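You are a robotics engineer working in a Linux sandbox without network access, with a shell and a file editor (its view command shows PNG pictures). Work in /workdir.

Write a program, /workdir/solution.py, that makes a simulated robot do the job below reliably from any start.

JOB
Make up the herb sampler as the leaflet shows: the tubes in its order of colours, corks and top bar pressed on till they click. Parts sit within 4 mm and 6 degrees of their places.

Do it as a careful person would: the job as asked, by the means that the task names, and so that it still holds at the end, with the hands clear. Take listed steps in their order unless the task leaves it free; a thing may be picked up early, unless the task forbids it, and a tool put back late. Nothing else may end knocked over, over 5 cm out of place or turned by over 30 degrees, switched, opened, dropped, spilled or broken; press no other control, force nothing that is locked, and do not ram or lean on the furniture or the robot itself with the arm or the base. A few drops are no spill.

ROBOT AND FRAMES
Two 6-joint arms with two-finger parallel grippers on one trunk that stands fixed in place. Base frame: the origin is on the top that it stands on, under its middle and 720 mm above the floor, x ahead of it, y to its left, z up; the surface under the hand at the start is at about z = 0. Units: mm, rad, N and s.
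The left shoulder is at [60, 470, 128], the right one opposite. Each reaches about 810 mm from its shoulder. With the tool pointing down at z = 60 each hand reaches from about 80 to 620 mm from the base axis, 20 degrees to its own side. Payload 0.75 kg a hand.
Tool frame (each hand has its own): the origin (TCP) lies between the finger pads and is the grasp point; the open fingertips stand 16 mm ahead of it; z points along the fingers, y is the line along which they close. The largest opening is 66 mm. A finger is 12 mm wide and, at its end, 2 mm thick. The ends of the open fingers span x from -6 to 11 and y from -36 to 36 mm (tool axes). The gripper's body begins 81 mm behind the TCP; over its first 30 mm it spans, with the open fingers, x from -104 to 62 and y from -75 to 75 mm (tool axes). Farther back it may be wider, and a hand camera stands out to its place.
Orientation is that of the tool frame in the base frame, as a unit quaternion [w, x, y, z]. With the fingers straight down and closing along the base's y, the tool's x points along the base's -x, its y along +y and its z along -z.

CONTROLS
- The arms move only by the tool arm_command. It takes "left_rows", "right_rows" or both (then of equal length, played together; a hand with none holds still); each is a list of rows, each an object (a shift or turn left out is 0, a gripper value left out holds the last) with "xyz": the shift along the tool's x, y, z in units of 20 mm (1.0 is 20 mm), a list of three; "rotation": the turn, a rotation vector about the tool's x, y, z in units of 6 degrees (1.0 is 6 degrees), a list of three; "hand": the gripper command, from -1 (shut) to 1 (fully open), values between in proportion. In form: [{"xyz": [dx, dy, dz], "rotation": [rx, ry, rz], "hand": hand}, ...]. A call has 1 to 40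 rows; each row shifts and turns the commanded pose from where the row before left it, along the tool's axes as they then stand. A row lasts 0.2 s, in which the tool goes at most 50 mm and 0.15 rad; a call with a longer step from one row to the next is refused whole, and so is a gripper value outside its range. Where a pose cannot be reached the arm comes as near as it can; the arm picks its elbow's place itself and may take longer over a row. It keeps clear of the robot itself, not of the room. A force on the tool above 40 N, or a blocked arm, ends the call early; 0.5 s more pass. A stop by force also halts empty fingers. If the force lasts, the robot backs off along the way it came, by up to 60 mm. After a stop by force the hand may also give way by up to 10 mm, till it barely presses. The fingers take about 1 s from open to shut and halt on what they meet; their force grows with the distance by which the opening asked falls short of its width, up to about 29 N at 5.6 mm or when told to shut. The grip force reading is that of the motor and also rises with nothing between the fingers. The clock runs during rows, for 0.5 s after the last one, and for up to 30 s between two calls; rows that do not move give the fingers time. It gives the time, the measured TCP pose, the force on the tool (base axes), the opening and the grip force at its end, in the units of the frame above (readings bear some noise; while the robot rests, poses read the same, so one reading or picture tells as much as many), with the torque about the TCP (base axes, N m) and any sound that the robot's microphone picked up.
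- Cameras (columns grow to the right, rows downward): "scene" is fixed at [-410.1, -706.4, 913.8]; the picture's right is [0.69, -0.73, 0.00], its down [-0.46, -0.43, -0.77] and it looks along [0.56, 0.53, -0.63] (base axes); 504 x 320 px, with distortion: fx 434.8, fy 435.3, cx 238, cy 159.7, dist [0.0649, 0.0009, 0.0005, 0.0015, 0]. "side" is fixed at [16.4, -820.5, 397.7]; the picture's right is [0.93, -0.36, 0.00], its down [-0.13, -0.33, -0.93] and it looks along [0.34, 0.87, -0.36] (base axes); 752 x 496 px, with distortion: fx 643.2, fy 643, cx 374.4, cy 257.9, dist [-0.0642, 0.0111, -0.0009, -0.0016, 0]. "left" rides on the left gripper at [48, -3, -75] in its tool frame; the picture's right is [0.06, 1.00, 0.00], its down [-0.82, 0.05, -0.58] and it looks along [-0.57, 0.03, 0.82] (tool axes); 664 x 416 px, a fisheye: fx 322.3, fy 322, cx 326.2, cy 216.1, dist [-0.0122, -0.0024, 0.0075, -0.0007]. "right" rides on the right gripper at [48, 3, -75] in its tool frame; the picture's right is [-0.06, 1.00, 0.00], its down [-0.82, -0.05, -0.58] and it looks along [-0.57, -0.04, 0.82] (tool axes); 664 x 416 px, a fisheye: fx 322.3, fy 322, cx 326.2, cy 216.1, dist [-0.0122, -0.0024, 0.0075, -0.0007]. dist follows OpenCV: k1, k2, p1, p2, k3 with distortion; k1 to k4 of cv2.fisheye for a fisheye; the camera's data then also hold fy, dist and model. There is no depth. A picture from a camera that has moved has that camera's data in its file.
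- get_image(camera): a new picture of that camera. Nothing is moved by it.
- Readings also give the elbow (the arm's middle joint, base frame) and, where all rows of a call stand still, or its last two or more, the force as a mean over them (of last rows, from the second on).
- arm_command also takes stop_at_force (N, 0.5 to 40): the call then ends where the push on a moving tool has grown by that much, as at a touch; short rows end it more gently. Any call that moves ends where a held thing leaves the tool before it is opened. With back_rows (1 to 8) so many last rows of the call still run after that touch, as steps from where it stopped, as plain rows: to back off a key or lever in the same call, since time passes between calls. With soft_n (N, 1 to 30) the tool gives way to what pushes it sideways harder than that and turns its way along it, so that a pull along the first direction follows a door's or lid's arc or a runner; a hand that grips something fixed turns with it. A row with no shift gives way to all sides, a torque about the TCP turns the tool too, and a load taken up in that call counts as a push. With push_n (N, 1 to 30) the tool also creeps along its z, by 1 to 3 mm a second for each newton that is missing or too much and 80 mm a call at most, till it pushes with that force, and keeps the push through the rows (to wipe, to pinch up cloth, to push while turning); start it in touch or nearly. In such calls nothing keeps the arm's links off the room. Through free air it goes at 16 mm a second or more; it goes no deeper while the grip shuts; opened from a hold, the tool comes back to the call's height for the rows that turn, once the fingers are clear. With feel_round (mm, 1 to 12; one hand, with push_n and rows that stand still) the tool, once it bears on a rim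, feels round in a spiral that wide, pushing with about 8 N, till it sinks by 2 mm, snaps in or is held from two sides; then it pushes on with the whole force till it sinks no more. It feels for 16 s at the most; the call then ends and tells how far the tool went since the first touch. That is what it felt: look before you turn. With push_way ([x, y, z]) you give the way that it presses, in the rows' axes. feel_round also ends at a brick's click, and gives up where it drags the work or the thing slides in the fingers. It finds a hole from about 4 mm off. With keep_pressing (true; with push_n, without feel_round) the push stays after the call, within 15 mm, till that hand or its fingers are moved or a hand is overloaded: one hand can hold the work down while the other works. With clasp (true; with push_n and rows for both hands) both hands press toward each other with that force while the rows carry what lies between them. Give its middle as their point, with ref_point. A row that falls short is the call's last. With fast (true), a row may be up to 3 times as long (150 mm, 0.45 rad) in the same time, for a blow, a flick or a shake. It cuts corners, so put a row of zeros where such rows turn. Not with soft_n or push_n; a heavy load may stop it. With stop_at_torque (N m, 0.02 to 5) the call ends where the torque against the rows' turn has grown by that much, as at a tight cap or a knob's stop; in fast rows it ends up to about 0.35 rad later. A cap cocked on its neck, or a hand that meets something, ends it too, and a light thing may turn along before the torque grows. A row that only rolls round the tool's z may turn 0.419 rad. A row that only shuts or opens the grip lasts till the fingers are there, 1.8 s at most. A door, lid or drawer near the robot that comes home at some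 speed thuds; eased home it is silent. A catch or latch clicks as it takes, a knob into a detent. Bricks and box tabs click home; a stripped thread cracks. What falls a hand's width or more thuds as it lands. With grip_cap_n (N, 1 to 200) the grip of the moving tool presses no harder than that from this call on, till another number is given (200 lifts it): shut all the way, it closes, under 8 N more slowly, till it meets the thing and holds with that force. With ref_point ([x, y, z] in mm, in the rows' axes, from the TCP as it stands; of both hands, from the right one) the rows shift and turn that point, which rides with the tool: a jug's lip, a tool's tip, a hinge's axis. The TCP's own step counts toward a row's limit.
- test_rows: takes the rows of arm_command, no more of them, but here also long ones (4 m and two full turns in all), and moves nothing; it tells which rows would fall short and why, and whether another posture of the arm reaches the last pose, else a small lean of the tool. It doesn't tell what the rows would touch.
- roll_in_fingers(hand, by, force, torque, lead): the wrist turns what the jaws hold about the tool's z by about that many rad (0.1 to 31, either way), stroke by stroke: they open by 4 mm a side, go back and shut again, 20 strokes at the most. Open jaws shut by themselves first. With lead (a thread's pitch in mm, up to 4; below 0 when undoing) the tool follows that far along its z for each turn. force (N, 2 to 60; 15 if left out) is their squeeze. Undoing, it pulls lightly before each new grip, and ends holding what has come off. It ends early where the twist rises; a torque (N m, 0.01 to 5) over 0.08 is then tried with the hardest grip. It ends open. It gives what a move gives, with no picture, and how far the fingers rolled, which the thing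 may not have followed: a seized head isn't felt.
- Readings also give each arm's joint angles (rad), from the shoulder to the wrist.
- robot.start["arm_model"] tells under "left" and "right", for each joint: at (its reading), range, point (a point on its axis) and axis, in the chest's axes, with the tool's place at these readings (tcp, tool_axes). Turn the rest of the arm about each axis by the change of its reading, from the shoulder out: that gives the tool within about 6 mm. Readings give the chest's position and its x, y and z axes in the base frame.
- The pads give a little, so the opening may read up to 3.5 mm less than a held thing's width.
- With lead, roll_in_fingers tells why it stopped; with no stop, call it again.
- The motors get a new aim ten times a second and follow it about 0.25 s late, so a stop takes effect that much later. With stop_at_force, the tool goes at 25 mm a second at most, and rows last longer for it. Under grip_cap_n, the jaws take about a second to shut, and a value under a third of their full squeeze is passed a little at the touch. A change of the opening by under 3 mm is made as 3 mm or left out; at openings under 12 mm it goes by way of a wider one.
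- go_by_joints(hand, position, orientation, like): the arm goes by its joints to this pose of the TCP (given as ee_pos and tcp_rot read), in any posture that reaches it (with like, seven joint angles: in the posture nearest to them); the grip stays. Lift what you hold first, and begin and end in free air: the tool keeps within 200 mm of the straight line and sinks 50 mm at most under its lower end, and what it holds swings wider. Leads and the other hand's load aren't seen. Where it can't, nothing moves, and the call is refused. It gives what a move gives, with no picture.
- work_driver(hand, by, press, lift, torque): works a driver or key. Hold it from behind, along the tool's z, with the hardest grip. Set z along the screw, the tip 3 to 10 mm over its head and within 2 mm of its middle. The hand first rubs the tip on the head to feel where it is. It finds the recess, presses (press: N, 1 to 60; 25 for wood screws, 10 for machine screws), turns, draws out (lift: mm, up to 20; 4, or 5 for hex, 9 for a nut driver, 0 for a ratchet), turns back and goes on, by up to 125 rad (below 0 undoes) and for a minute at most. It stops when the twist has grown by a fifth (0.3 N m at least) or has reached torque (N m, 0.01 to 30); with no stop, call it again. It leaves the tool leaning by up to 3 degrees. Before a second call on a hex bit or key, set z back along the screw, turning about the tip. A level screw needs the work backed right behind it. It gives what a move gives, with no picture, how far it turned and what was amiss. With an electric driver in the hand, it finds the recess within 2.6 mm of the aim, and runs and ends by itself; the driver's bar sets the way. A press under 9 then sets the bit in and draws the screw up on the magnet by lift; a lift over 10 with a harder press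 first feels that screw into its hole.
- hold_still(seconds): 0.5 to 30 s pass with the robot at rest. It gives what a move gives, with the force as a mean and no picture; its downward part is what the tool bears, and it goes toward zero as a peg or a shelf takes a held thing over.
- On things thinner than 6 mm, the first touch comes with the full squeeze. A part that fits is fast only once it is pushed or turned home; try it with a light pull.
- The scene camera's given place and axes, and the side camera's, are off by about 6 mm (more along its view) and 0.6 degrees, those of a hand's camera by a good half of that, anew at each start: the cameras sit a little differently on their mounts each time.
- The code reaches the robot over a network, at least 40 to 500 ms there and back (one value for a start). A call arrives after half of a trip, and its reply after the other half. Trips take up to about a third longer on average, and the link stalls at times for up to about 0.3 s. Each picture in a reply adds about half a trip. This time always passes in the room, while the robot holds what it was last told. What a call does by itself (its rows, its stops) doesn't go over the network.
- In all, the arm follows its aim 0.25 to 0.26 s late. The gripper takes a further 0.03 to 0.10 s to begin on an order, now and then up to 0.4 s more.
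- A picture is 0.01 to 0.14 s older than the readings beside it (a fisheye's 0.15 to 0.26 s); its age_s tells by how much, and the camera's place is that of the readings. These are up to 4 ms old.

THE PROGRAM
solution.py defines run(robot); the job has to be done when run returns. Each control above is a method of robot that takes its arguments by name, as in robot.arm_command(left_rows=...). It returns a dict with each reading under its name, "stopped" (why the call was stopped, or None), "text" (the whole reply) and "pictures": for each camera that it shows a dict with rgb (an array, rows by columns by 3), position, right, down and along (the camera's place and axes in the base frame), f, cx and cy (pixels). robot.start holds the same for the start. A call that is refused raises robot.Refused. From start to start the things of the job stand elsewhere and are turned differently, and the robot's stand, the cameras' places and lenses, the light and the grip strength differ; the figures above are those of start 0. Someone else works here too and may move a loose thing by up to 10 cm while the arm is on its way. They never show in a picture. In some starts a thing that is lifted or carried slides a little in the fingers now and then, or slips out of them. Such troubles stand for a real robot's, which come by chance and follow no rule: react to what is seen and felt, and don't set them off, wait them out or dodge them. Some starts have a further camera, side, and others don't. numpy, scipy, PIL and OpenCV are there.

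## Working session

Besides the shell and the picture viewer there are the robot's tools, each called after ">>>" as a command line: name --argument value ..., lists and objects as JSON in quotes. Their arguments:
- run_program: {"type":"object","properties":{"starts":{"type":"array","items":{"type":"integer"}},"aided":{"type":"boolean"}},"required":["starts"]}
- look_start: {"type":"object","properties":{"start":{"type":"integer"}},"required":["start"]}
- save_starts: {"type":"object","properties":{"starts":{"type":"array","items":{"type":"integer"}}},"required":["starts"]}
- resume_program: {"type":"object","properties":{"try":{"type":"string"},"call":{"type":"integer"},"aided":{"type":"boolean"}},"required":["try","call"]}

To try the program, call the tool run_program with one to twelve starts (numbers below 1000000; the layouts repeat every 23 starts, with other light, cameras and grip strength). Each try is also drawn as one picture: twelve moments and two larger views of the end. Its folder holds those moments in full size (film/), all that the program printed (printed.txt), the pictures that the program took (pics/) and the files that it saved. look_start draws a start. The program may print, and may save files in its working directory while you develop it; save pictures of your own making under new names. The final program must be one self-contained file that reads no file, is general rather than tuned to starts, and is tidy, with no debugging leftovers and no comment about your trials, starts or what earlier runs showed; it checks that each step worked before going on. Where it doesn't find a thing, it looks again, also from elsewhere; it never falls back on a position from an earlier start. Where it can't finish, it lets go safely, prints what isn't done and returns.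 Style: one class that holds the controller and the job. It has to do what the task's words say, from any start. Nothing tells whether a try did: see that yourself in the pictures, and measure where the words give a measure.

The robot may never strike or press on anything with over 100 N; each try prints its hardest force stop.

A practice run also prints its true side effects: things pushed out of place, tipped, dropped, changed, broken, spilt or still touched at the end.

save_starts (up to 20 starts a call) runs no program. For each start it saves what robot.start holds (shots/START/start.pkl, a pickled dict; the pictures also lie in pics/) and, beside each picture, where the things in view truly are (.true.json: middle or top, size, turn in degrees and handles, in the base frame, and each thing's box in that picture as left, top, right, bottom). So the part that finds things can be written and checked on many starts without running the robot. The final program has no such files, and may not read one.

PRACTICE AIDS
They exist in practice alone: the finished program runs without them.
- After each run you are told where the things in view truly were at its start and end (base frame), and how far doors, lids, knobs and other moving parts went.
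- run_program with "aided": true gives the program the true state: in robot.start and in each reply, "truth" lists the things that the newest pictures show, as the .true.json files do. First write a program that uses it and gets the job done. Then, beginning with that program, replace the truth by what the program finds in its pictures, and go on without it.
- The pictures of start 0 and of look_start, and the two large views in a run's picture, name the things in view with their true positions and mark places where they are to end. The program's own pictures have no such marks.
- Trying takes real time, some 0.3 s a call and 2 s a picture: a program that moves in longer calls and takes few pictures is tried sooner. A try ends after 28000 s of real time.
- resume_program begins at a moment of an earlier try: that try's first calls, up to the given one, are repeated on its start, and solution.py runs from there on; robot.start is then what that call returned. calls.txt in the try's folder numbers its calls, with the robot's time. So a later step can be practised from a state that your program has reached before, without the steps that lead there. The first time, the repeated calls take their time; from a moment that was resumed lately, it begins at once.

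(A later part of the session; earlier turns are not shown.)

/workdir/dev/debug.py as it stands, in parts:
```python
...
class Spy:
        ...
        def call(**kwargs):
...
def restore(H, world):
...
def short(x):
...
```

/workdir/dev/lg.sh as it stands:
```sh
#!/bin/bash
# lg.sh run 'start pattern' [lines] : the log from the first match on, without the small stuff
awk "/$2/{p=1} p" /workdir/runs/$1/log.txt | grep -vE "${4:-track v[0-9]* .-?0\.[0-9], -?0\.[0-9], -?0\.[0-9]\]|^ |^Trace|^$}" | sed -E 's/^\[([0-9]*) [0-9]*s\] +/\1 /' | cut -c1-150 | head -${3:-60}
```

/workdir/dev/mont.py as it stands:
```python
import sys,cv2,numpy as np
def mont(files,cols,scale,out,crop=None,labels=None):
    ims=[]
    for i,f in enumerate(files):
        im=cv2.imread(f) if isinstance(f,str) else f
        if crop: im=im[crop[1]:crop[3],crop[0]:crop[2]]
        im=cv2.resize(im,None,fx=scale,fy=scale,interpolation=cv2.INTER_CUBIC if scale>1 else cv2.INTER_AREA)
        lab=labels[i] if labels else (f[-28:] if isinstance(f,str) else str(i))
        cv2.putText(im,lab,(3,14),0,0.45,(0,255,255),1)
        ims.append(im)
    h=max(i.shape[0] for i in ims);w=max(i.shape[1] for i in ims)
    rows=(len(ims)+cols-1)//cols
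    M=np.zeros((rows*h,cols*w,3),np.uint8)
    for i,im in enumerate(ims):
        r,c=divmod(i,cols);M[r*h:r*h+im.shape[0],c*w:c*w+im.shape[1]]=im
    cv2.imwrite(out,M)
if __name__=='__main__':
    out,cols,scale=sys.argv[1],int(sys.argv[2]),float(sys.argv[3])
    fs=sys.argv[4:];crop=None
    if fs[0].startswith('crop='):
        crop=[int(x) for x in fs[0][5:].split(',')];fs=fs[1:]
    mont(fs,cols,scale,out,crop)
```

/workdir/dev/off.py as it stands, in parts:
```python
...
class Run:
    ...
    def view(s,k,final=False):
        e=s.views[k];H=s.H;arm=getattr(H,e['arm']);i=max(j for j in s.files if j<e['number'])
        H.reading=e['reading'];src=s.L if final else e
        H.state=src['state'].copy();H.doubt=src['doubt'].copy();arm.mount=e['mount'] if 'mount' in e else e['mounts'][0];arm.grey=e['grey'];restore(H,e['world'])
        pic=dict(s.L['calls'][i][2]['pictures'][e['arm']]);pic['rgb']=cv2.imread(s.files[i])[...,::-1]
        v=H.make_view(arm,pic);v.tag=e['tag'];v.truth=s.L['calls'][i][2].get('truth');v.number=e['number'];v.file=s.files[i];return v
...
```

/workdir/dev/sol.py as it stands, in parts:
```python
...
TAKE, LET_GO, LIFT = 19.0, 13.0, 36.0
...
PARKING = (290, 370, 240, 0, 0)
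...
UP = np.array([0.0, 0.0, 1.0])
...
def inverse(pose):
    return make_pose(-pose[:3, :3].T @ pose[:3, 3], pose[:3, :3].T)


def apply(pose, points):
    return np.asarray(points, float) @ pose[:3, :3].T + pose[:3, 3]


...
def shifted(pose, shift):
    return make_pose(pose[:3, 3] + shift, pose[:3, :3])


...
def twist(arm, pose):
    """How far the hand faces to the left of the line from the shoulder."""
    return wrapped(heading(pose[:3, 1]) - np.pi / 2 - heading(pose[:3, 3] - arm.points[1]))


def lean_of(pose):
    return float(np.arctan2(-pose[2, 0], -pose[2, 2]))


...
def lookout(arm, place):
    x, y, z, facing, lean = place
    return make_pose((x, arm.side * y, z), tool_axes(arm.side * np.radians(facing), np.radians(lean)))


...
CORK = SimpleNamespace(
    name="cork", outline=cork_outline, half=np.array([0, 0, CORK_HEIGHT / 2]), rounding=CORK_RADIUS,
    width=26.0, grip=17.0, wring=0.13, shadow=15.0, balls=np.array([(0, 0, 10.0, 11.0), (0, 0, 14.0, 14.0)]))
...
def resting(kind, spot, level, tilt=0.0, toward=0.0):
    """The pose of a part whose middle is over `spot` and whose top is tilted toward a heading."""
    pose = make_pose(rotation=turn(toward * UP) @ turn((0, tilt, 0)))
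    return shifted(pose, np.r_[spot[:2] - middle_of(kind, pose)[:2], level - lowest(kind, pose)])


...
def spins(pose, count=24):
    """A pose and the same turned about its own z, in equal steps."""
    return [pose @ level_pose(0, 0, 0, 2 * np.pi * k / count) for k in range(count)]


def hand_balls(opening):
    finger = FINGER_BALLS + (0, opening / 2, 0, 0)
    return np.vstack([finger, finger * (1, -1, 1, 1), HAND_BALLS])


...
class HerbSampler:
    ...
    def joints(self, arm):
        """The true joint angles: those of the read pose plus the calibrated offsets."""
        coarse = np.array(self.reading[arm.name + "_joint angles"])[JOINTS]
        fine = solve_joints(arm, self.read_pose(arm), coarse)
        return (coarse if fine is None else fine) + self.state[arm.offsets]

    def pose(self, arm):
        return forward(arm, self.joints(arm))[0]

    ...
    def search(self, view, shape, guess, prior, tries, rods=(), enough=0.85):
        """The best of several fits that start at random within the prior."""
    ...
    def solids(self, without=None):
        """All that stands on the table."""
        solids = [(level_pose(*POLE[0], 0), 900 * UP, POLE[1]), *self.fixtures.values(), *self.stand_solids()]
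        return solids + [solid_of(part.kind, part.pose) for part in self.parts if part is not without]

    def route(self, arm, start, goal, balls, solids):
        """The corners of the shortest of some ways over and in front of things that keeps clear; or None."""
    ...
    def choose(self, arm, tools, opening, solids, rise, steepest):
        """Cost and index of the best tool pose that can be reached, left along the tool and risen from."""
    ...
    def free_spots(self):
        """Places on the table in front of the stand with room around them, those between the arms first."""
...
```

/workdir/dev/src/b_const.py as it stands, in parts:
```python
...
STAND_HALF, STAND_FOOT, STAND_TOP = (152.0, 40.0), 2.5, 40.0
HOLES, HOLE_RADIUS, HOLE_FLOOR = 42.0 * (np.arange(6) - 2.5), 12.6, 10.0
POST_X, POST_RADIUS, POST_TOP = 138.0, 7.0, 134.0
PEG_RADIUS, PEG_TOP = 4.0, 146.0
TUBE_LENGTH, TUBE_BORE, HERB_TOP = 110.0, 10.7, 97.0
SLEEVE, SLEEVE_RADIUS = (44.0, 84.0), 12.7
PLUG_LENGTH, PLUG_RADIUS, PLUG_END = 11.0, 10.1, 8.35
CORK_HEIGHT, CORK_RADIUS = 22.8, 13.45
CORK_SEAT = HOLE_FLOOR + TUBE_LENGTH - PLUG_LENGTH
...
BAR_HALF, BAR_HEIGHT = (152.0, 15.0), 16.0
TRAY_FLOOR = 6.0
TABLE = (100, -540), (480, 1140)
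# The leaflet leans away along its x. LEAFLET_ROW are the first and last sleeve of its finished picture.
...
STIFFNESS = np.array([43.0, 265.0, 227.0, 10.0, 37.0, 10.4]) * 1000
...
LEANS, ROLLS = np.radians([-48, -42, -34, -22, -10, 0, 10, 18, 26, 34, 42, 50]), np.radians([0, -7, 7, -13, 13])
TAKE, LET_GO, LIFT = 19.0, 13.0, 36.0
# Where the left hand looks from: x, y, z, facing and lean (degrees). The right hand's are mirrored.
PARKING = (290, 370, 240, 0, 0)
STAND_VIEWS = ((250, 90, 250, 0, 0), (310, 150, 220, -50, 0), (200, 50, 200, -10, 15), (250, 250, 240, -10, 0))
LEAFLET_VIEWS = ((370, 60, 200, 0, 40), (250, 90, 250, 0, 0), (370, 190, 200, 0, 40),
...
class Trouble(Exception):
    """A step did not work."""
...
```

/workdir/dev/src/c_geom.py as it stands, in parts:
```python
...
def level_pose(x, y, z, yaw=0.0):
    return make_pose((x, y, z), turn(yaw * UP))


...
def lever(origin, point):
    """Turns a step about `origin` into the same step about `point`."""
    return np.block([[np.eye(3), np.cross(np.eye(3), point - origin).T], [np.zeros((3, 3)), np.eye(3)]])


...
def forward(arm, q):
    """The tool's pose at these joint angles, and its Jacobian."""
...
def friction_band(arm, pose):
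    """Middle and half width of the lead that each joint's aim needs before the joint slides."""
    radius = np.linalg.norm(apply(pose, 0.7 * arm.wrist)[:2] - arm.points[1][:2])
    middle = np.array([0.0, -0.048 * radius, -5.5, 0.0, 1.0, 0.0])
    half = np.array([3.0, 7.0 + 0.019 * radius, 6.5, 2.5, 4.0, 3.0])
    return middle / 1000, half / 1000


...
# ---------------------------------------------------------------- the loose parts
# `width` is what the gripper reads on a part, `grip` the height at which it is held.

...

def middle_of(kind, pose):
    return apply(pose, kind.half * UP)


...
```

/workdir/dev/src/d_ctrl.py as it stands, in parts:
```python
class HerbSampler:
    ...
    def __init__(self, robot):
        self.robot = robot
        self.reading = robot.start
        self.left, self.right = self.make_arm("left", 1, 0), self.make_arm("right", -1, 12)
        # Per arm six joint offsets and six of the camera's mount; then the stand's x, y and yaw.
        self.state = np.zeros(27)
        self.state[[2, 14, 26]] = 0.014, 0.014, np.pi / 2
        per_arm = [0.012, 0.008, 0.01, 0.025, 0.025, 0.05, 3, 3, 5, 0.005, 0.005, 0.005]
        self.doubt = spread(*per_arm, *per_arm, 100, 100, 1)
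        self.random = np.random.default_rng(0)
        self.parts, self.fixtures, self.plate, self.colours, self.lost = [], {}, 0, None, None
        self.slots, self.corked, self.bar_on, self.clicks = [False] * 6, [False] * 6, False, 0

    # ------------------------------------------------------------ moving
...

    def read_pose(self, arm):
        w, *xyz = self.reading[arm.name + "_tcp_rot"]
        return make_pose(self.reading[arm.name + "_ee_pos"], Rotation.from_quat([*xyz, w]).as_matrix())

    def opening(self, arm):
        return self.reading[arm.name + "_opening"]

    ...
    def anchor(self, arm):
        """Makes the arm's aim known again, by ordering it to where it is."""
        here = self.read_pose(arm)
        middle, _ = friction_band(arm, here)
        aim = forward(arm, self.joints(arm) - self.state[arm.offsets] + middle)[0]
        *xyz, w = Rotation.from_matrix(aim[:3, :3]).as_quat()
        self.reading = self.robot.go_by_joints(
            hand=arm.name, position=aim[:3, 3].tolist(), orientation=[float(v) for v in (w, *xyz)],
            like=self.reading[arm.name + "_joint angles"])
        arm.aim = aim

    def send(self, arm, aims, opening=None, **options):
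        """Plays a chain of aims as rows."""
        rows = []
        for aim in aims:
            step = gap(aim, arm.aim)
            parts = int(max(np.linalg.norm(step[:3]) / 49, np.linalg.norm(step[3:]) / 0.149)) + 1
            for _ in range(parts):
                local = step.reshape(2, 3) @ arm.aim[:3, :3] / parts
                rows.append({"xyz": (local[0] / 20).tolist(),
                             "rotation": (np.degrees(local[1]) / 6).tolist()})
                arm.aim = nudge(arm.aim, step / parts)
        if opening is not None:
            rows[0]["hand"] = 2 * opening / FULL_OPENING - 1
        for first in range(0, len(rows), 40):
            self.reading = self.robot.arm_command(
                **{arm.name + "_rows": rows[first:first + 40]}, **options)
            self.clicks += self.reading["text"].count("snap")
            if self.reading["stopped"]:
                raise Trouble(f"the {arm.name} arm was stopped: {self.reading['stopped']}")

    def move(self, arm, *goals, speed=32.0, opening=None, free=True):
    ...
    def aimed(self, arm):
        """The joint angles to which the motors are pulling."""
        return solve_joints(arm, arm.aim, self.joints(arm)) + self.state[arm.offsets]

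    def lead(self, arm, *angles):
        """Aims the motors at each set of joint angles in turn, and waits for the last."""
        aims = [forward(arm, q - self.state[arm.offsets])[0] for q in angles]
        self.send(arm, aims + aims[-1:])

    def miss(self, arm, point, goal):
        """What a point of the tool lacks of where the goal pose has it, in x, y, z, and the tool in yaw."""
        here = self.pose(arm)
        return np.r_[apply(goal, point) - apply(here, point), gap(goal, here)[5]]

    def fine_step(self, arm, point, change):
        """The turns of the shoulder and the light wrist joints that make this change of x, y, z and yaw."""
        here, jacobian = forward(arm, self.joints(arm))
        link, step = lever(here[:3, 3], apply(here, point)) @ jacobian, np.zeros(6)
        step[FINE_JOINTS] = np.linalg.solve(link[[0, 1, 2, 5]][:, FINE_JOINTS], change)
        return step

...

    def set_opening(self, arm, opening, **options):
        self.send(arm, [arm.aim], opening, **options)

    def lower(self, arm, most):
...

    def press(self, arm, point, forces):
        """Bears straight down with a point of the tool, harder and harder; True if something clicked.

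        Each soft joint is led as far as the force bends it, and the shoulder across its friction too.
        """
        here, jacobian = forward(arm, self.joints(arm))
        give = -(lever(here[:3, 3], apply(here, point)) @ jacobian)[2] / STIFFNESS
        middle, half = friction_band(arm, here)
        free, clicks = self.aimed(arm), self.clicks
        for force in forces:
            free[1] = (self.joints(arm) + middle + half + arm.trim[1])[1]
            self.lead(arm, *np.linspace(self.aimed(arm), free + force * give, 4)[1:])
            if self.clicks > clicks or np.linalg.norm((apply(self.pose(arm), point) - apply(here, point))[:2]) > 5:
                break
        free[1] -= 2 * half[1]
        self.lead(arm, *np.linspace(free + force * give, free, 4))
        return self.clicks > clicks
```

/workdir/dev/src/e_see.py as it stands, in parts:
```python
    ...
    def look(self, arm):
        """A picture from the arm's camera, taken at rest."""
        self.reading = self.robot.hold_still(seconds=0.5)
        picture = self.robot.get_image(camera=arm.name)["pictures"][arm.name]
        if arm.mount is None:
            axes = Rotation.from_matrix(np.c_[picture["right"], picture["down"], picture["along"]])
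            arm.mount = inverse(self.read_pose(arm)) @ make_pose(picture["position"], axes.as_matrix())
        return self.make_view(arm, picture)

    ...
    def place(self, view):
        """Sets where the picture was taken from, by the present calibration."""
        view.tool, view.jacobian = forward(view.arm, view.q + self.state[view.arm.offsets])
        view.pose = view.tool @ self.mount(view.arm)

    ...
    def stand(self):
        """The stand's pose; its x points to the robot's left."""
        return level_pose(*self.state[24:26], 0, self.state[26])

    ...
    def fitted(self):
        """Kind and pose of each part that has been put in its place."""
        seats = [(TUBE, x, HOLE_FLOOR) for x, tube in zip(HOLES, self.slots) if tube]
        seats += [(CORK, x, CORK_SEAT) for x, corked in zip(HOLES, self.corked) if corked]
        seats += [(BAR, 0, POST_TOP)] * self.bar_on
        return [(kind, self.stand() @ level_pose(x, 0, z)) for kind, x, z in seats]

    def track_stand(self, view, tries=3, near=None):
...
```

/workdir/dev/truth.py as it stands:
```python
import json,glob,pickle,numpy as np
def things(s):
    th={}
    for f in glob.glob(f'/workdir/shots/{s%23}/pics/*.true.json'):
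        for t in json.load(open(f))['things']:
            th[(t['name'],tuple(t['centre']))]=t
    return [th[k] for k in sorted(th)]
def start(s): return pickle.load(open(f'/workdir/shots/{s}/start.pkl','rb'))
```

View /tmp/a.png

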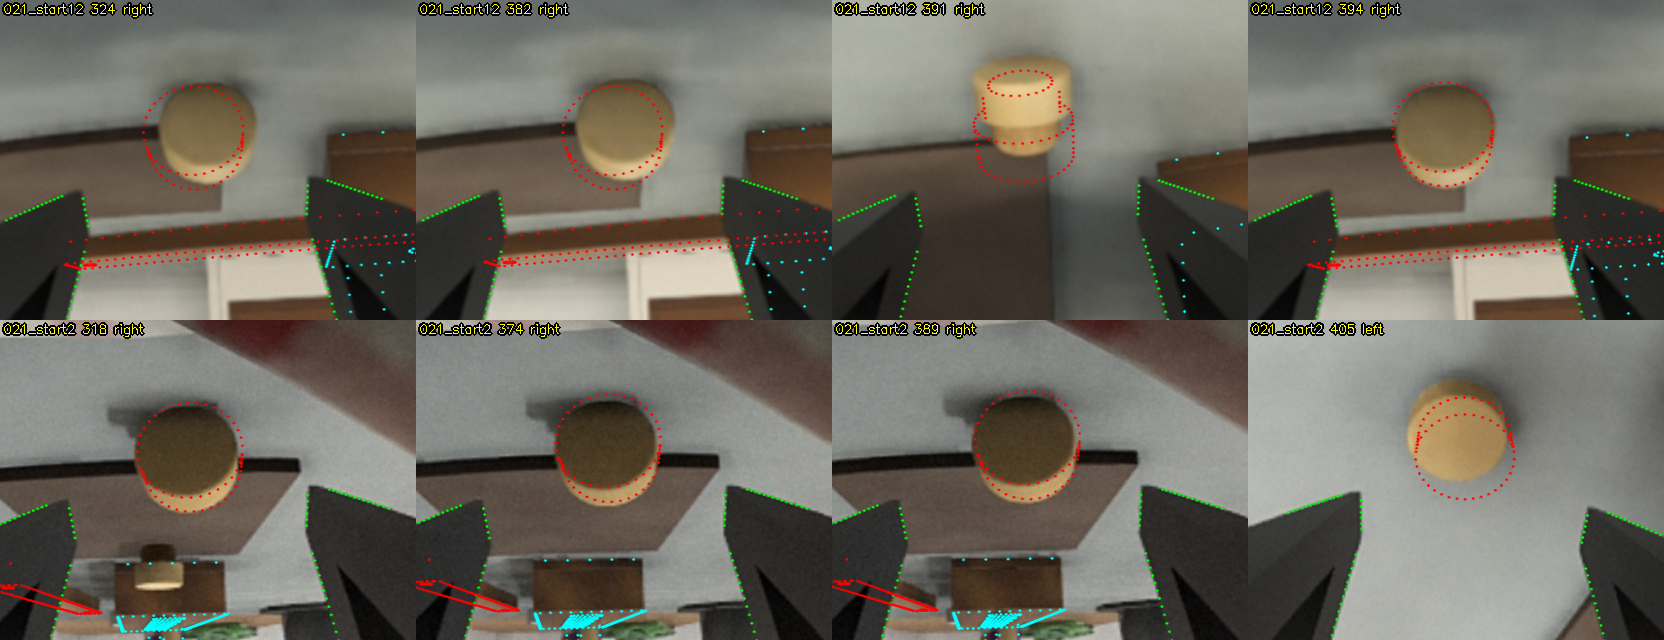

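```bash
cd /workdir/dev; python3 - <<'E'
import glob,re,numpy as np
for d in sorted(glob.glob('/workdir/runs/021_*'),key=lambda d:int(d.split('start')[-1])):
    out=[];step=''
    for l in open(d+'/log.txt'):
        if '> put_' in l: step=l.split('put_')[1][0]
        m=re.search(r' load v(\d+) . \w+ \[(.*?)\]\[(.*?)\]',l)
        if m:
            a,b=[np.array(x.split(','),float) for x in m.groups()[1:]]
            if abs(a).max()>2 or abs(b).max()>3: out.append('%s%s%s%s'%(step,m.group(1),a.tolist(),b.round().astype(int).tolist()))
    print(d[-7:],*out)
E
sed -n 1,32p /workdir/runs/021_start1/log.txt | cut -c1-110 | grep -v plate_side | uniq -c -f2; dev=1; ./lg.sh 021_start6 '^.3[12][0-9] ' 12
```

```text
_start0 b436[3.2, -0.0, -0.8][0, 0, 0]
_start1 t67[0.2, 0.5, -2.3][0, 0, 0] t165[0.5, 0.6, -2.1][0, 0, 0] c565[2.0, 0.1, -2.4][0, 2, 0] c651[0.8, 0.1, -2.6][0, 1, 0]
_start2 t53[-0.0, -0.7, -2.7][0, 0, 0]
_start4 t95[1.9, 0.2, -3.1][0, 0, 0] t121[1.6, -1.3, -2.4][1, 0, 0] t148[1.1, -0.7, -2.2][0, 0, 0] t173[0.3, 1.0, -2.2][-1, 0, 0] b469[-2.1, 0.4, 2.0][0, -2, 0] b472[1.3, -0.1, -2.2][0, 1, 0]
_start5 t140[0.9, 0.3, -2.1][0, 0, 0] c387[0.6, 0.1, -2.1][0, 2, 0] b550[1.8, 0.1, -2.4][0, 0, 0]
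_start6
_start7 c408[1.4, -0.0, -2.9][0, 2, 0] c440[-1.0, 0.2, 0.8][0, -4, 0]
_start8
start10 c400[1.1, -0.1, -0.9][0, 4, 0]
start11 t104[1.0, -1.1, -2.7][1, 0, 0] t148[0.5, 0.6, -2.4][0, 0, 0] t170[1.0, 0.9, -2.6][-1, 0, 0] c435[0.1, 0.0, -2.4][0, -1, 0]
start12 t100[-1.8, 0.2, -2.1][0, -1, 0]
start13
      1 [0 0s] > recover 
      1 [2 2s] CHECKPOINT 002 2
      1 [2 2s] > calibrate L
      1 [2 2s] > survey_stand L
      1 [6 10s]     track v6 [6.4, 1.4, 2.4][0.6, 1.7, -1.0] fit(170 0.81)
      1 [6 10s]     find_stand v6 -> fit(170 0.81)
      1 [18 30s]     calibrate_mount [v9 v12 v15 v18] -> True
      1 [18 30s]     track v9 [13.4, 1.0, 4.3][0.1, 1.9, -0.9] fit(262 0.95)
      1 [18 30s]     find_stand v9 -> fit(262 0.95)
      1 [18 30s]     track v12 [1.6, 1.1, 0.2][0.0, 0.6, -0.2] fit(265 0.95)
      1 [18 30s]     track v15 [-0.4, -0.0, -0.0][0.1, -0.1, -0.0] fit(196 0.97)
      1 [18 30s]     track v18 [0.2, -0.2, 0.1][-0.0, -0.0, -0.0] fit(192 0.93)
      1 [18 30s] CHECKPOINT 018 18
      1 [18 30s] > calibrate R
      1 [18 30s] > survey_stand R
      1 [22 39s]     track v22 None None
      1 [22 39s]     find_stand v22 -> None
      1 [25 44s]     track v25 None None
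      1 [25 44s]     find_stand v25 -> None
      1 [28 50s]     find_stand v28 -> None
      1 [31 55s]     track v31 None None
      1 [31 55s]     find_stand v31 -> None
      1 [31 55s] TROUBLE in survey_stand R : the stand is not to be seen
      1 [31 55s] > recover 
      1 [33 58s] > calibrate R
      1 [33 58s] > survey_stand R
      1 [36 62s]     track v36 None None
      1 [36 62s]     find_stand v36 -> None
311 ease [0.1, 0.7, -4.3, -0.2] -> [-0.0, -0.3, -0.9, 0.1]
312 ease [-0.0, -0.3, -9.9, 0.1] -> [-0.9, 0.5, -2.8, 0.3]
312 touch [21.0, -1.0, 133.6] lean 8
313 pressed [-0.1, 0.0, -0.4] [-7.3, 0.2, 8.8]
314 pressed [-1.0, 0.2, -0.2] [4.0, 0.4, 18.7]
315 SOUND heard: snap
315 pressed [-1.9, -0.5, -1.6] [-2.8, -0.2, 17.5]
316 pressed [-0.5, -0.2, -0.5] [9.3, 0.5, 2.2]
317 CHECKPOINT 317 317
317 > put_cork 4
317 > take cork([420.0, -257.6, 13.9] t68) plan(R [-16, -48, 0] c35)
321 locate v321 cork([420.0, -257.6, 13.9] t68) -> False
```

```bash
cd /workdir/dev; rm -f /tmp/a.png; python3 show.py 2 1 021_start1:22,25,28,31
```

```text
(no output)
```

View /tmp/a.png

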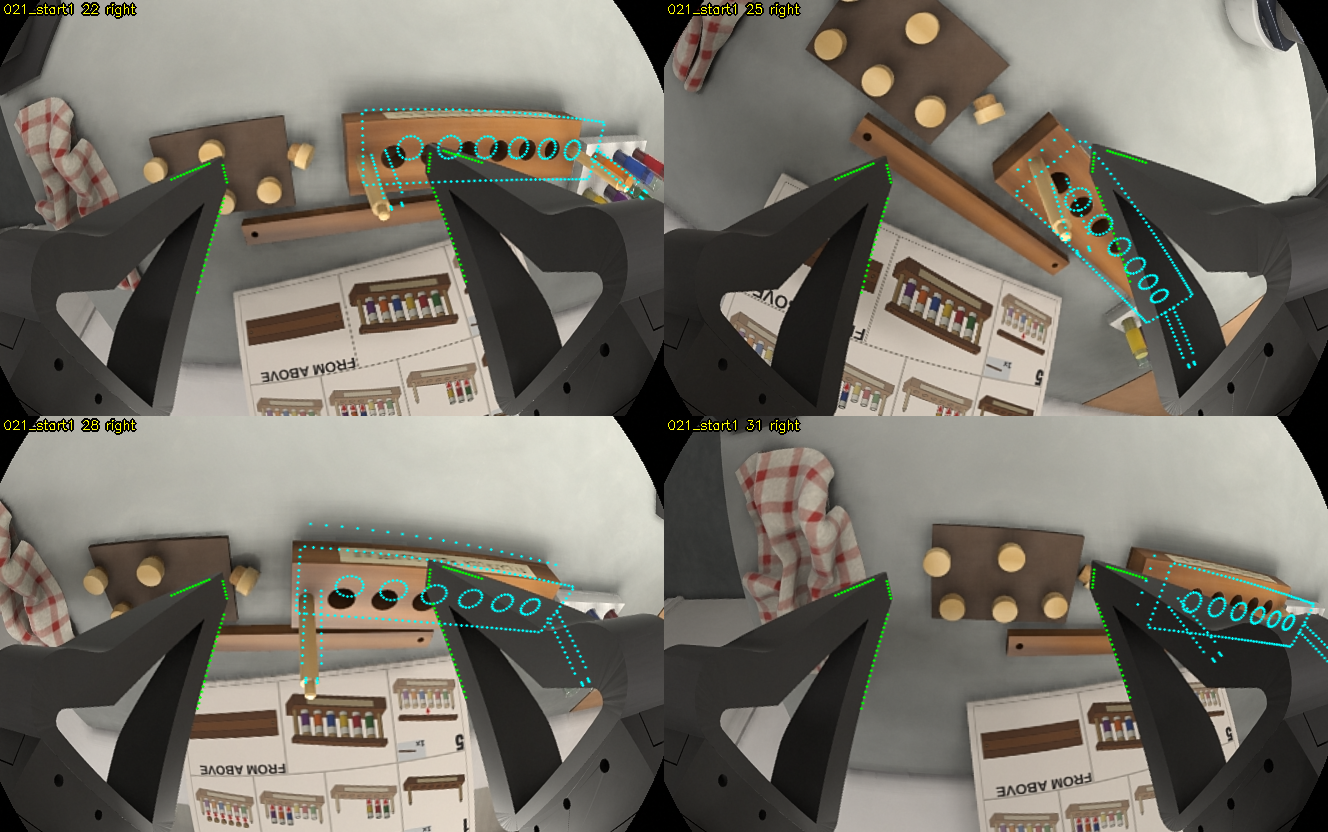

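```bash
cd /workdir/dev; ./lg.sh 021_start6 '^.32[1-9] ' 10; python3 - <<'E'
import glob,re,numpy as np,collections
C=collections.Counter();B=collections.Counter();F=[];D=[]
for d in glob.glob('/workdir/runs/021_*'):
    n=0
    for l in open(d+'/log.txt'):
        if '> put_' in l: step=l.split('put_')[1][0]
        if 'touch' in l: n=0
        if 'pressed' in l:
            n+=1;a,b=[np.array(x.split(','),float) for x in re.findall(r'\[([^\]]*,[^\]]*)\]',l)];F.append(np.linalg.norm(b));D.append(np.hypot(*a[:2]))
        if 'heard: snap' in l: (C if step=='c' else B)[(5,10,14,18,21,24,27,0)[n]]+=1
print(sorted(C.items()),sorted(B.items()),np.sort(F)[-8:].round(),np.sort(D)[-8:].round(1))
E
cat > t50.py <<'E'
from off import *
R=Run('021_start6');k=len(R.views)-1;v=R.view(k);H=R.H
cp=pickle.load(open(R.path+'/cp_end.pkl','rb'));restore(H,cp['world']);H.state=cp['state'];H.reading=[c for c in R.L['calls'] if c[0]!='get_image'][-1][2]
arm=H.right;print(H.pose(arm).round(2),np.degrees(lean_of(H.pose(arm))),np.degrees(twist(arm,H.pose(arm))),H.joints(arm).round(2))
print([short(p) for p in H.parts],H.pose(H.left)[:3,3])
for spot in H.free_spots()[:6]:
    tools=[t@inverse(arm.load.held) for t in spins(resting(CORK,spot,0))]
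    ch=H.choose(arm,tools,39,H.solids(),LIFT,0.95);print(spot,ch)
    if ch:
        g=shifted(tools[ch[1]],LIFT*UP);print(np.degrees([lean_of(g),twist(arm,g)]))
        for b in (hand_balls(26),np.vstack([hand_balls(26),np.c_[apply(arm.load.held,CORK.balls[:,:3]),CORK.balls[:,3]]])):
            print(H.route(arm,H.pose(arm),g,b,H.solids()) is not None,H.route(arm,lookout(arm,PARKING),g,b,H.solids()) is not None,H.route(arm,H.pose(arm),lookout(arm,PARKING),b,H.solids()) is not None)
E
python3 t50.py
```

```text
321 locate v321 cork([420.0, -257.6, 13.9] t68) -> False
321 > take cork([342.8, -350.8, 13.7] t68) plan(R [100, 50, 0] c21)
325 locate v325 cork([342.8, -351.2, 11.3] t68) -> True
327 opening 0 25.3 33.4
328 > set_down R [24]
328 TROUBLE in carry R [24] 36.00 0.95 : the cork cannot be brought to its place
328 > recover 
330 > put_cork 4
330 TROUBLE in carry R [24] 30 0.48 : the cork cannot be brought to its place
330 > recover 
[(14, 23), (18, 46), (21, 1)] [(18, 1), (21, 3), (24, 7)] [32. 32. 33. 33. 33. 34. 37. 40.] [5.  5.4 5.4 5.7 5.8 5.9 6.1 7.4]
[[ 1.6000e-01 -9.7000e-01 -1.8000e-01  3.4502e+02]
 [-6.3000e-01 -2.4000e-01  7.4000e-01 -3.6236e+02]
 [-7.6000e-01 -0.0000e+00 -6.5000e-01  5.7940e+01]
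 [ 0.0000e+00  0.0000e+00  0.0000e+00  1.0000e+00]] 49.55753735094834 83.36971523394 [-0.12  0.21  2.19  0.84  1.27 -2.42]
['top bar([449.7, 36.7, 8.1] t0)'] [287.95272557 369.96553316 241.07253572]
[170.  30.  10.] None
[ 185. -120.   10.] (np.float64(8.4512777764451), 11)
[-18.12297555  93.78193712]
True True True
True True True
[200.  90.  10.] (np.float64(10.760827089184517), 12)
[-18.12297555 103.48937708]
False True True
False True True
[ 245. -150.   10.] (np.float64(5.930319387360801), 0)
[-18.12297555 -59.1483565 ]
True True True
True True True
[ 185. -180.   10.] (np.float64(4.480160107219155), 3)
[-18.12297555 -21.25439101]
True True True
True True True
[215. 150.  10.] None
```

```bash
cd /workdir/dev; python3 - <<'E'
import glob,re,numpy as np,collections
for d in sorted(glob.glob('/workdir/runs/021_*')):
    rows=[];out=[]
    for l in open(d+'/log.txt'):
        if '> put_' in l: step=l.split('put_')[1][0]
        if 'touch' in l: rows=[];head=l.split('touch')[1].strip()
        if 'pressed' in l:
            a,b=[np.array(x.split(','),float) for x in re.findall(r'\[([^\]]*,[^\]]*)\]',l)];rows.append((a,b))
            if getattr(np,'sn',0):
                np.sn=0
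                if step=='b' or max(np.hypot(*a[:2]) for a,b in rows)>3.6: print(d[-7:],step,head,' '.join('%.1f,%.1f|%d,%d'%(a[0],a[1],b[0],b[2]) for a,b in rows[1:]))
        if 'heard: snap' in l: np.sn=1
E
```

```text
_start0 c [21.0, -0.5, 134.5] lean 17 -2.1,0.8|10,19 -4.2,0.2|3,18
_start0 c [62.7, -0.6, 134.7] lean 25 -2.6,0.2|11,17 -4.3,0.4|11,21
_start0 b [-0.0, -0.2, 152.5] lean 9 -0.1,0.0|4,16 -0.1,0.1|6,19 -0.1,0.2|6,20 -0.1,0.2|6,22 -0.2,0.4|16,29
_start1 c [-19.5, -0.9, 134.9] lean 26 -2.6,0.1|1,14 -3.0,0.1|13,23 -4.9,0.9|13,25
_start1 b [-0.3, -1.0, 152.0] lean 9 -0.9,0.1|0,8 -0.9,-0.0|8,17 -1.0,-0.1|14,25 -1.1,-0.2|4,19 -1.9,-0.5|9,23
start10 c [-20.1, 0.6, 134.1] lean 17 -2.2,-0.3|6,17 -3.8,0.1|3,18 -4.8,0.4|9,24
start10 c [21.4, 0.5, 134.8] lean 25 -2.0,-0.5|-1,15 -4.0,-0.3|0,18
start10 c [63.6, 1.7, 134.9] lean 33 -2.3,-0.7|9,19 -4.4,0.2|14,24
start10 b [-0.1, 0.9, 152.0] lean 17 -0.4,0.3|13,20 -1.2,0.2|4,15 -1.5,0.2|15,25 -2.6,0.4|16,27 -3.9,0.6|15,27
start11 c [-20.6, -0.0, 135.4] lean 25 -2.1,-0.3|8,18 -4.8,-0.3|14,23 -6.1,-0.1|10,23
start11 c [21.8, 0.6, 135.6] lean 33 -1.6,-0.8|5,17 -3.5,-1.4|10,24
start11 b [-1.1, 0.8, 152.4] lean 8 -0.3,-0.1|2,14 -0.6,-0.1|3,20 -0.7,-0.2|4,21 -0.7,-0.2|2,17
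start12 c [21.6, -0.9, 134.9] lean 17 -1.3,-0.2|0,13 -3.5,-0.2|12,23 -5.0,-0.2|13,24
start12 b [0.2, -1.0, 152.9] lean 17 -1.8,0.1|-4,8 -1.9,0.2|2,15 -2.0,0.2|9,19 -2.2,0.3|22,29 -3.5,0.6|22,33
start13 c [20.0, -0.5, 134.8] lean 17 -2.5,0.1|-1,12 -3.7,0.3|6,18 -5.4,0.5|0,22
start13 c [63.5, 0.2, 135.5] lean 25 -2.5,-0.1|8,17 -4.9,0.0|0,16 -5.9,0.2|12,24
start13 b [0.6, -0.5, 152.9] lean 17 -0.4,0.2|10,17 -0.6,0.3|3,16 -0.7,0.5|17,25 -1.7,0.6|11,23 -3.2,0.8|8,22
_start2 c [-20.9, -1.0, 135.1] lean 25 -3.8,0.6|6,16 -3.7,0.6|14,22 -5.4,0.6|18,27
_start2 c [-62.6, 0.4, 134.6] lean 17 -1.3,-0.5|11,19 -4.0,0.3|-2,18
_start2 c [21.2, 0.3, 135.2] lean 33 -2.1,0.5|4,16 -4.4,-0.2|0,20
_start2 b [0.1, -0.3, 152.1] lean 9 -0.1,0.1|4,15 -0.4,0.1|0,16 -0.4,0.3|7,23 -0.2,-0.0|1,19
_start4 c [-20.9, 0.2, 135.2] lean 17 -2.8,0.0|-3,12 -3.5,0.0|10,23 -5.7,0.2|2,23
_start4 c [20.8, 0.1, 135.0] lean 25 -3.0,-0.1|-1,12 -4.4,-0.1|-4,16
_start4 c [64.1, -0.1, 135.1] lean 25 -2.7,-0.1|14,20 -4.9,0.2|15,22 -7.4,-0.2|-4,15
_start4 b [1.1, 0.4, 152.9] lean 17 -0.1,-0.1|4,14 -0.4,-0.1|10,19 -0.7,-0.2|12,21 -3.8,-0.1|4,21
_start5 c [-20.5, -0.3, 135.0] lean 17 -2.9,0.8|-8,10 -3.3,1.0|6,21 -4.8,0.6|-5,20
_start5 c [62.1, -0.1, 133.5] lean 8 -1.2,-0.3|8,18 -2.5,0.4|4,18 -3.8,-0.3|4,23
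_start5 b [-0.0, 1.0, 152.1] lean 8 -0.3,0.0|10,19 -0.5,0.0|10,21 -0.6,-0.1|12,22
_start6 c [-21.1, 1.3, 134.2] lean 16 -1.8,0.5|5,18 -4.3,1.0|-2,16
_start7 c [21.9, -1.1, 135.1] lean 17 -1.1,0.1|3,15 -4.2,0.7|-1,16 -4.8,0.6|10,24
_start7 c [64.0, 0.3, 135.8] lean 26 -2.9,-0.5|9,16 -5.8,-0.1|0,17
_start7 b [-0.3, 0.4, 152.9] lean 17 -0.6,-0.1|7,17 -1.5,-0.2|0,13 -1.9,-0.2|18,28 -2.0,-0.3|1,19 -3.6,-0.2|9,23
_start8 c [-20.3, 0.0, 134.7] lean 25 -2.8,0.4|3,16 -4.0,0.9|9,20
_start8 c [-61.9, 0.6, 134.6] lean 17 -1.4,0.2|-3,12 -2.6,0.9|14,24 -3.8,1.2|16,28
_start8 c [22.4, 0.4, 135.0] lean 33 -2.5,-1.1|-3,15 -5.0,-0.6|2,19
_start8 c [103.9, -0.1, 134.3] lean 8 -1.4,-0.1|-3,11 -1.5,0.2|0,17 -2.4,-0.1|3,23 -3.6,0.5|2,29
_start8 b [-0.8, 0.0, 152.4] lean 8 -0.1,-0.1|7,14 -0.1,-0.1|12,23 -0.2,-0.1|13,23 -0.3,-0.2|14,27 -0.6,0.3|14,28
```

```bash
cd /workdir/dev; cp -r src src_021; python3 - <<'E'
def edit(p,*pairs):
    s=open(p).read()
    for a,b in pairs:
        assert s.count(a)==1,(p,a,s.count(a))
        s=s.replace(a,b)
    open(p,'w').write(s)
def between(p,a,b,new):
    s=open(p).read();i=s.index(a);j=s.index(b,i) if b else len(s);open(p,'w').write(s[:i]+new+s[j:])

between('src/c_geom.py','# `width` is what','def middle_of','''# width: what the gripper reads on it; grip: the height at which it is held; depth: how far it goes in;
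# rise: how high over its seat it is brought; steepest: the hand's greatest lean there; wring: how far it
# may be twisted to ease it in; turns: in how many ways round it fits; shadow, balls: its bulk.

TUBE = SimpleNamespace(
    name="tube", outline=tube_outline, half=np.array([0, 0, TUBE_LENGTH / 2]), rounding=SLEEVE_RADIUS,
    width=24.0, grip=98.0, depth=STAND_TOP - HOLE_FLOOR, rise=52, steepest=0.8, wring=0.1, turns=24,
    shadow=14.5, balls=np.array([(0, 0, z, SLEEVE_RADIUS) for z in range(10, 101, 15)]))
CORK = SimpleNamespace(
    name="cork", outline=cork_outline, half=np.array([0, 0, CORK_HEIGHT / 2]), rounding=CORK_RADIUS,
    width=26.0, grip=17.0, depth=PLUG_LENGTH, rise=30, steepest=0.48, wring=0.13, turns=24,
    shadow=15.0, balls=np.array([(0, 0, 10.0, 11.0), (0, 0, 14.0, 14.0)]))
BAR = SimpleNamespace(
    name="top bar", outline=bar_outline, half=np.array([*BAR_HALF, BAR_HEIGHT / 2]), rounding=0.0,
    width=29.0, grip=10.0, depth=PEG_TOP - POST_TOP, rise=30, steepest=0.5, wring=0.02, turns=2,
    shadow=18.0, balls=np.array([(x, y, 8, 8) for x in range(-144, 145, 12) for y in (-7, 7)]))


def make_place(kind, name, x, z, colour=None):
    """A place in the stand's frame. It is filled once its part is in it, and done once that is checked."""
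    return SimpleNamespace(kind=kind, name=name, seat=level_pose(x, 0, z), colour=colour, filled=False, done=False)


''')
edit('src/b_const.py',("TRAY_FLOOR = 6.0\n","TRAY_FLOOR, BLOCK_HALF = 6.0, np.array([85.0, 55.0, 13.0])\n"),
 ("TAKE, LET_GO, LIFT = 19.0, 13.0, 36.0\n","TAKE, LET_GO, LIFT = 19.0, 13.0, 36.0\nSTEEPEST = 0.95\nPRESSES = (5, 10, 14, 18, 21, 24, 26, 28)\n"))

edit('src/d_ctrl.py',
("""        self.parts, self.fixtures, self.plate, self.colours, self.lost = [], {}, 0, None, None
        self.slots, self.corked, self.bar_on, self.clicks = [False] * 6, [False] * 6, False, 0
""","""        self.parts, self.places, self.fixtures, self.plate, self.lost = [], [], {}, 0, None
        self.clicked, self.stand_lost, self.stand_sure = False, True, False
"""),
('''    def read_pose(self, arm):''','''    def call(self, control, **arguments):
        """Uses one of the robot's controls, listens for a click and minds what the hands hold."""
        try:
            self.reading = control(**arguments)
        except self.robot.Refused as refusal:
            raise Trouble(f"the robot refuses: {refusal}") from refusal
        self.clicked |= "snap" in self.reading["text"]
        for arm in (self.left, self.right):
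            if arm.load and self.opening(arm) < arm.load.width - 7:
                name, arm.load, self.lost = arm.load.kind.name, None, self.pose(arm)[:3, 3]
                raise Trouble(f"the {name} has slipped out of the fingers")
        if self.reading.get("stopped"):
            raise Trouble(self.reading["stopped"])

    def read_pose(self, arm):'''),
("""        self.reading = self.robot.go_by_joints(
            hand=arm.name, position=aim[:3, 3].tolist(), orientation=[float(v) for v in (w, *xyz)],
            like=self.reading[arm.name + "_joint angles"])
        arm.aim = aim
""","""        arm.aim = aim
        self.call(self.robot.go_by_joints, hand=arm.name, position=aim[:3, 3].tolist(),
                  orientation=[float(v) for v in (w, *xyz)], like=self.reading[arm.name + "_joint angles"])
"""),
("def send(self, arm, aims, opening=None, **options):","def send(self, arm, aims, opening=None):"),
("""            self.reading = self.robot.arm_command(
                **{arm.name + "_rows": rows[first:first + 40]}, **options)
            self.clicks += self.reading["text"].count("snap")
            if self.reading["stopped"]:
                raise Trouble(f"the {arm.name} arm was stopped: {self.reading['stopped']}")
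""","""            self.call(self.robot.arm_command, **{arm.name + "_rows": rows[first:first + 40]})
"""),
("""    def set_opening(self, arm, opening, **options):
        self.send(arm, [arm.aim], opening, **options)
""","""    def set_opening(self, arm, opening):
        self.send(arm, [arm.aim], opening)
"""))
between('src/d_ctrl.py','    def press(',None,'''    def press(self, arm, point, floor):
        """Bears straight down with a point of the tool, harder and harder, until it clicks or passes `floor`.

        Each soft joint is led as far as the force bends it, and the shoulder across its friction too.
        """
        here, jacobian = forward(arm, self.joints(arm))
        give = -(lever(here[:3, 3], apply(here, point)) @ jacobian)[2] / STIFFNESS
        middle, half = friction_band(arm, here)
        free, drift = self.aimed(arm), np.zeros(4)
        for force in PRESSES:
            free += self.fine_step(arm, point, drift * (1, 1, 0, 0))
            free[1] = (self.joints(arm) + middle + half + arm.trim[1])[1]
            self.lead(arm, *np.linspace(self.aimed(arm), free + force * give, 4)[1:])
            drift = self.miss(arm, point, here)
            if self.clicked or np.hypot(*drift[:2]) > 6 or apply(self.pose(arm), point)[2] < floor:
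                break
        free[1] -= 2 * half[1]
        self.lead(arm, *np.linspace(free + force * give, free, 4))

''')

edit('src/e_see.py',
("        self.reading = self.robot.hold_still(seconds=0.5)\n","        self.call(self.robot.hold_still, seconds=0.5)\n"),
("""        seats = [(TUBE, x, HOLE_FLOOR) for x, tube in zip(HOLES, self.slots) if tube]
        seats += [(CORK, x, CORK_SEAT) for x, corked in zip(HOLES, self.corked) if corked]
        seats += [(BAR, 0, POST_TOP)] * self.bar_on
        return [(kind, self.stand() @ level_pose(x, 0, z)) for kind, x, z in seats]
""","""        return [(place.kind, self.stand() @ place.seat) for place in self.places if place.filled]
"""))
E
cat sim.py t31.py | head -90; cat truth.py | head -30
```

```text
"""planning without the robot, on the true layouts"""
from off import *
LEAF={0:(620,-24,-90),5:(625,-51,-90),1:(586,-9,-79),10:(602,-83,-95),11:(620,72,-92),12:(620,35,-88),15:(613,43,-94),2:(603,148,-94),20:(605,-60,-90),22:(595,17,-83),4:(615,-9,-87),6:(593,36,-90),9:(613,190,-90)}
class Dry(HerbSampler):
    def __init__(s,seed,rs=0):
        r=Fake();r.start=truth.start(seed);super().__init__(r);s.state[:]=0;s.q={};s.op={};s.moves=[];rng=np.random.default_rng(rs)
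        for arm in (s.left,s.right):
            x,y,z,f,l=PARKING;s.q[arm.name]=follow(arm,[make_pose((x,y*arm.side,z),tool_axes(0))])[0];s.op[arm.name]=66
        for t in truth.things(seed):
            c=np.array(t['centre']);n=t['name']
            if 'teak' in n: s.state[24:]=*c[:2],np.radians(t['yaw']%180);s.front=t['yaw']<0
            elif n.endswith('tube'): s.parts.append(SimpleNamespace(kind=TUBE,pose=level_pose(*c[:2],6),name=n.split()[0]))
            elif n=='cork': s.parts.append(SimpleNamespace(kind=CORK,pose=resting(CORK,c,6*(c[2]>16),np.radians(t['tilt']),rng.uniform(0,6.28))))
            elif n=='top bar': s.parts.append(SimpleNamespace(kind=BAR,pose=level_pose(*c[:2],0,np.radians(t['yaw']))))
        x,y,yaw=LEAF.get(seed%23,(615,0,-90));a=np.radians(yaw+90);half=np.array([LEAFLET_LENGTH/2,LEAFLET_WIDTH/2,30])
        sheet=make_pose(np.array([x,y,0])-96.5*direction(a),turn(a*UP)@turn((0,-LEAFLET_SLOPE,0)));s.fixtures['leaflet']=sheet@make_pose(half*(1,0,-1)),half,0.
    def joints(s,arm): return s.q[arm.name]
    def opening(s,arm): return s.op[arm.name]
    def move(s,arm,*goals,speed=32,opening=None,free=True):
        poses=[p for leg in zip((s.pose(arm),*goals),goals) for p in trace(arm,*leg,speed)];ch=follow(arm,poses,s.q[arm.name])
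        if ch is None: raise Trouble('cannot follow')
        s.q[arm.name]=ch[-1];s.moves.append(len(goals))
        if opening is not None: s.op[arm.name]=opening
from sim import *
import time,sys
def one(seed):
    H=Dry(seed%23,seed);out=[];t0=time.time()
    def carry(part,plan,targets,rise,steep,tag):
        arm=plan.arm;o=H.other(arm);x,y,z,f,l=PARKING;H.travel(o,make_pose((x,y*o.side,z),tool_axes(0)))
        tool,held=H.grip(part,*plan.way);H.travel(arm,backed(tool,50),part.kind.width+TAKE);H.move(arm,tool,opening=part.kind.width)
        H.parts=[p for p in H.parts if p is not part];part.held=held;arm.load=part;H.move(arm,shifted(tool,LIFT*UP))
        c,k=H.choose(arm,[t@inverse(held) for t in targets],part.kind.width+LET_GO,H.solids(),rise,steep);end=targets[k]@inverse(held)
        H.travel(arm,shifted(end,rise*UP));n=H.moves[-1];H.move(arm,end,opening=part.kind.width+LET_GO);arm.load=None;H.move(arm,backed(end,50));part.pose=targets[k]
        out.append('%s%s%d>%d%s'%(tag,arm.name[0].upper(),round(np.degrees(plan.way[1])),round(np.degrees(lean_of(end))),'r%d'%round(np.degrees(plan.way[2])) if plan.way[2] else '')+('!%d'%plan.cost if plan.cost>25 else ''))
    try:
        names=['moringa','roselle','lemongrass','blue','turmeric','basil'];slots=[5,4,3,2,1,0] if H.front else [0,1,2,3,4,5]
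        for group in ((0,1,2),(3,4,5)):
            for i in sorted(group,key=lambda i:slots[i]):
                part=[p for p in H.parts if getattr(p,'name','')==names[i]][0];T=spins(H.stand()@level_pose(HOLES[slots[i]],0,HOLE_FLOOR))
                plan=H.plan(part,T,52,.8);carry(part,plan,T,52,.8,'t');H.slots[slots[i]]=part
        for slot in (2,1,0,3,4,5):
            part=max([p for p in H.parts if p.kind is CORK],key=lambda p:(tilt_of(p.pose)<.5,-p.pose[1,3]));T=spins(H.stand()@level_pose(HOLES[slot],0,CORK_SEAT))
            for k in range(4):
                plan=H.plan(part,T,30,.48)
                if plan: carry(part,plan,T,30,.48,'c');break
                plan,P=H.plan_stopover(part,T,30,.48);carry(part,plan,P,LIFT,.95,'s' if len(P)>2 else 'y');H.parts.append(part)
            H.corked[slot]=True
        part=H.parts[0];T=spins(H.stand()@level_pose(0,0,POST_TOP),2);carry(part,H.plan(part,T,30,.5),T,30,.5,'b')
    except Exception as e: out.append(repr(e))
    return '%d %.0fs '%(seed,time.time()-t0)+' '.join(o for o in out if o[0] not in 'tc' or '!' in o)
print('\n'.join(pmap(one,[int(a) for a in sys.argv[1:]] or range(23))))
import json,glob,pickle,numpy as np
def things(s):
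    th={}
    for f in glob.glob(f'/workdir/shots/{s%23}/pics/*.true.json'):
        for t in json.load(open(f))['things']:
            th[(t['name'],tuple(t['centre']))]=t
    return [th[k] for k in sorted(th)]
def start(s): return pickle.load(open(f'/workdir/shots/{s}/start.pkl','rb'))
```

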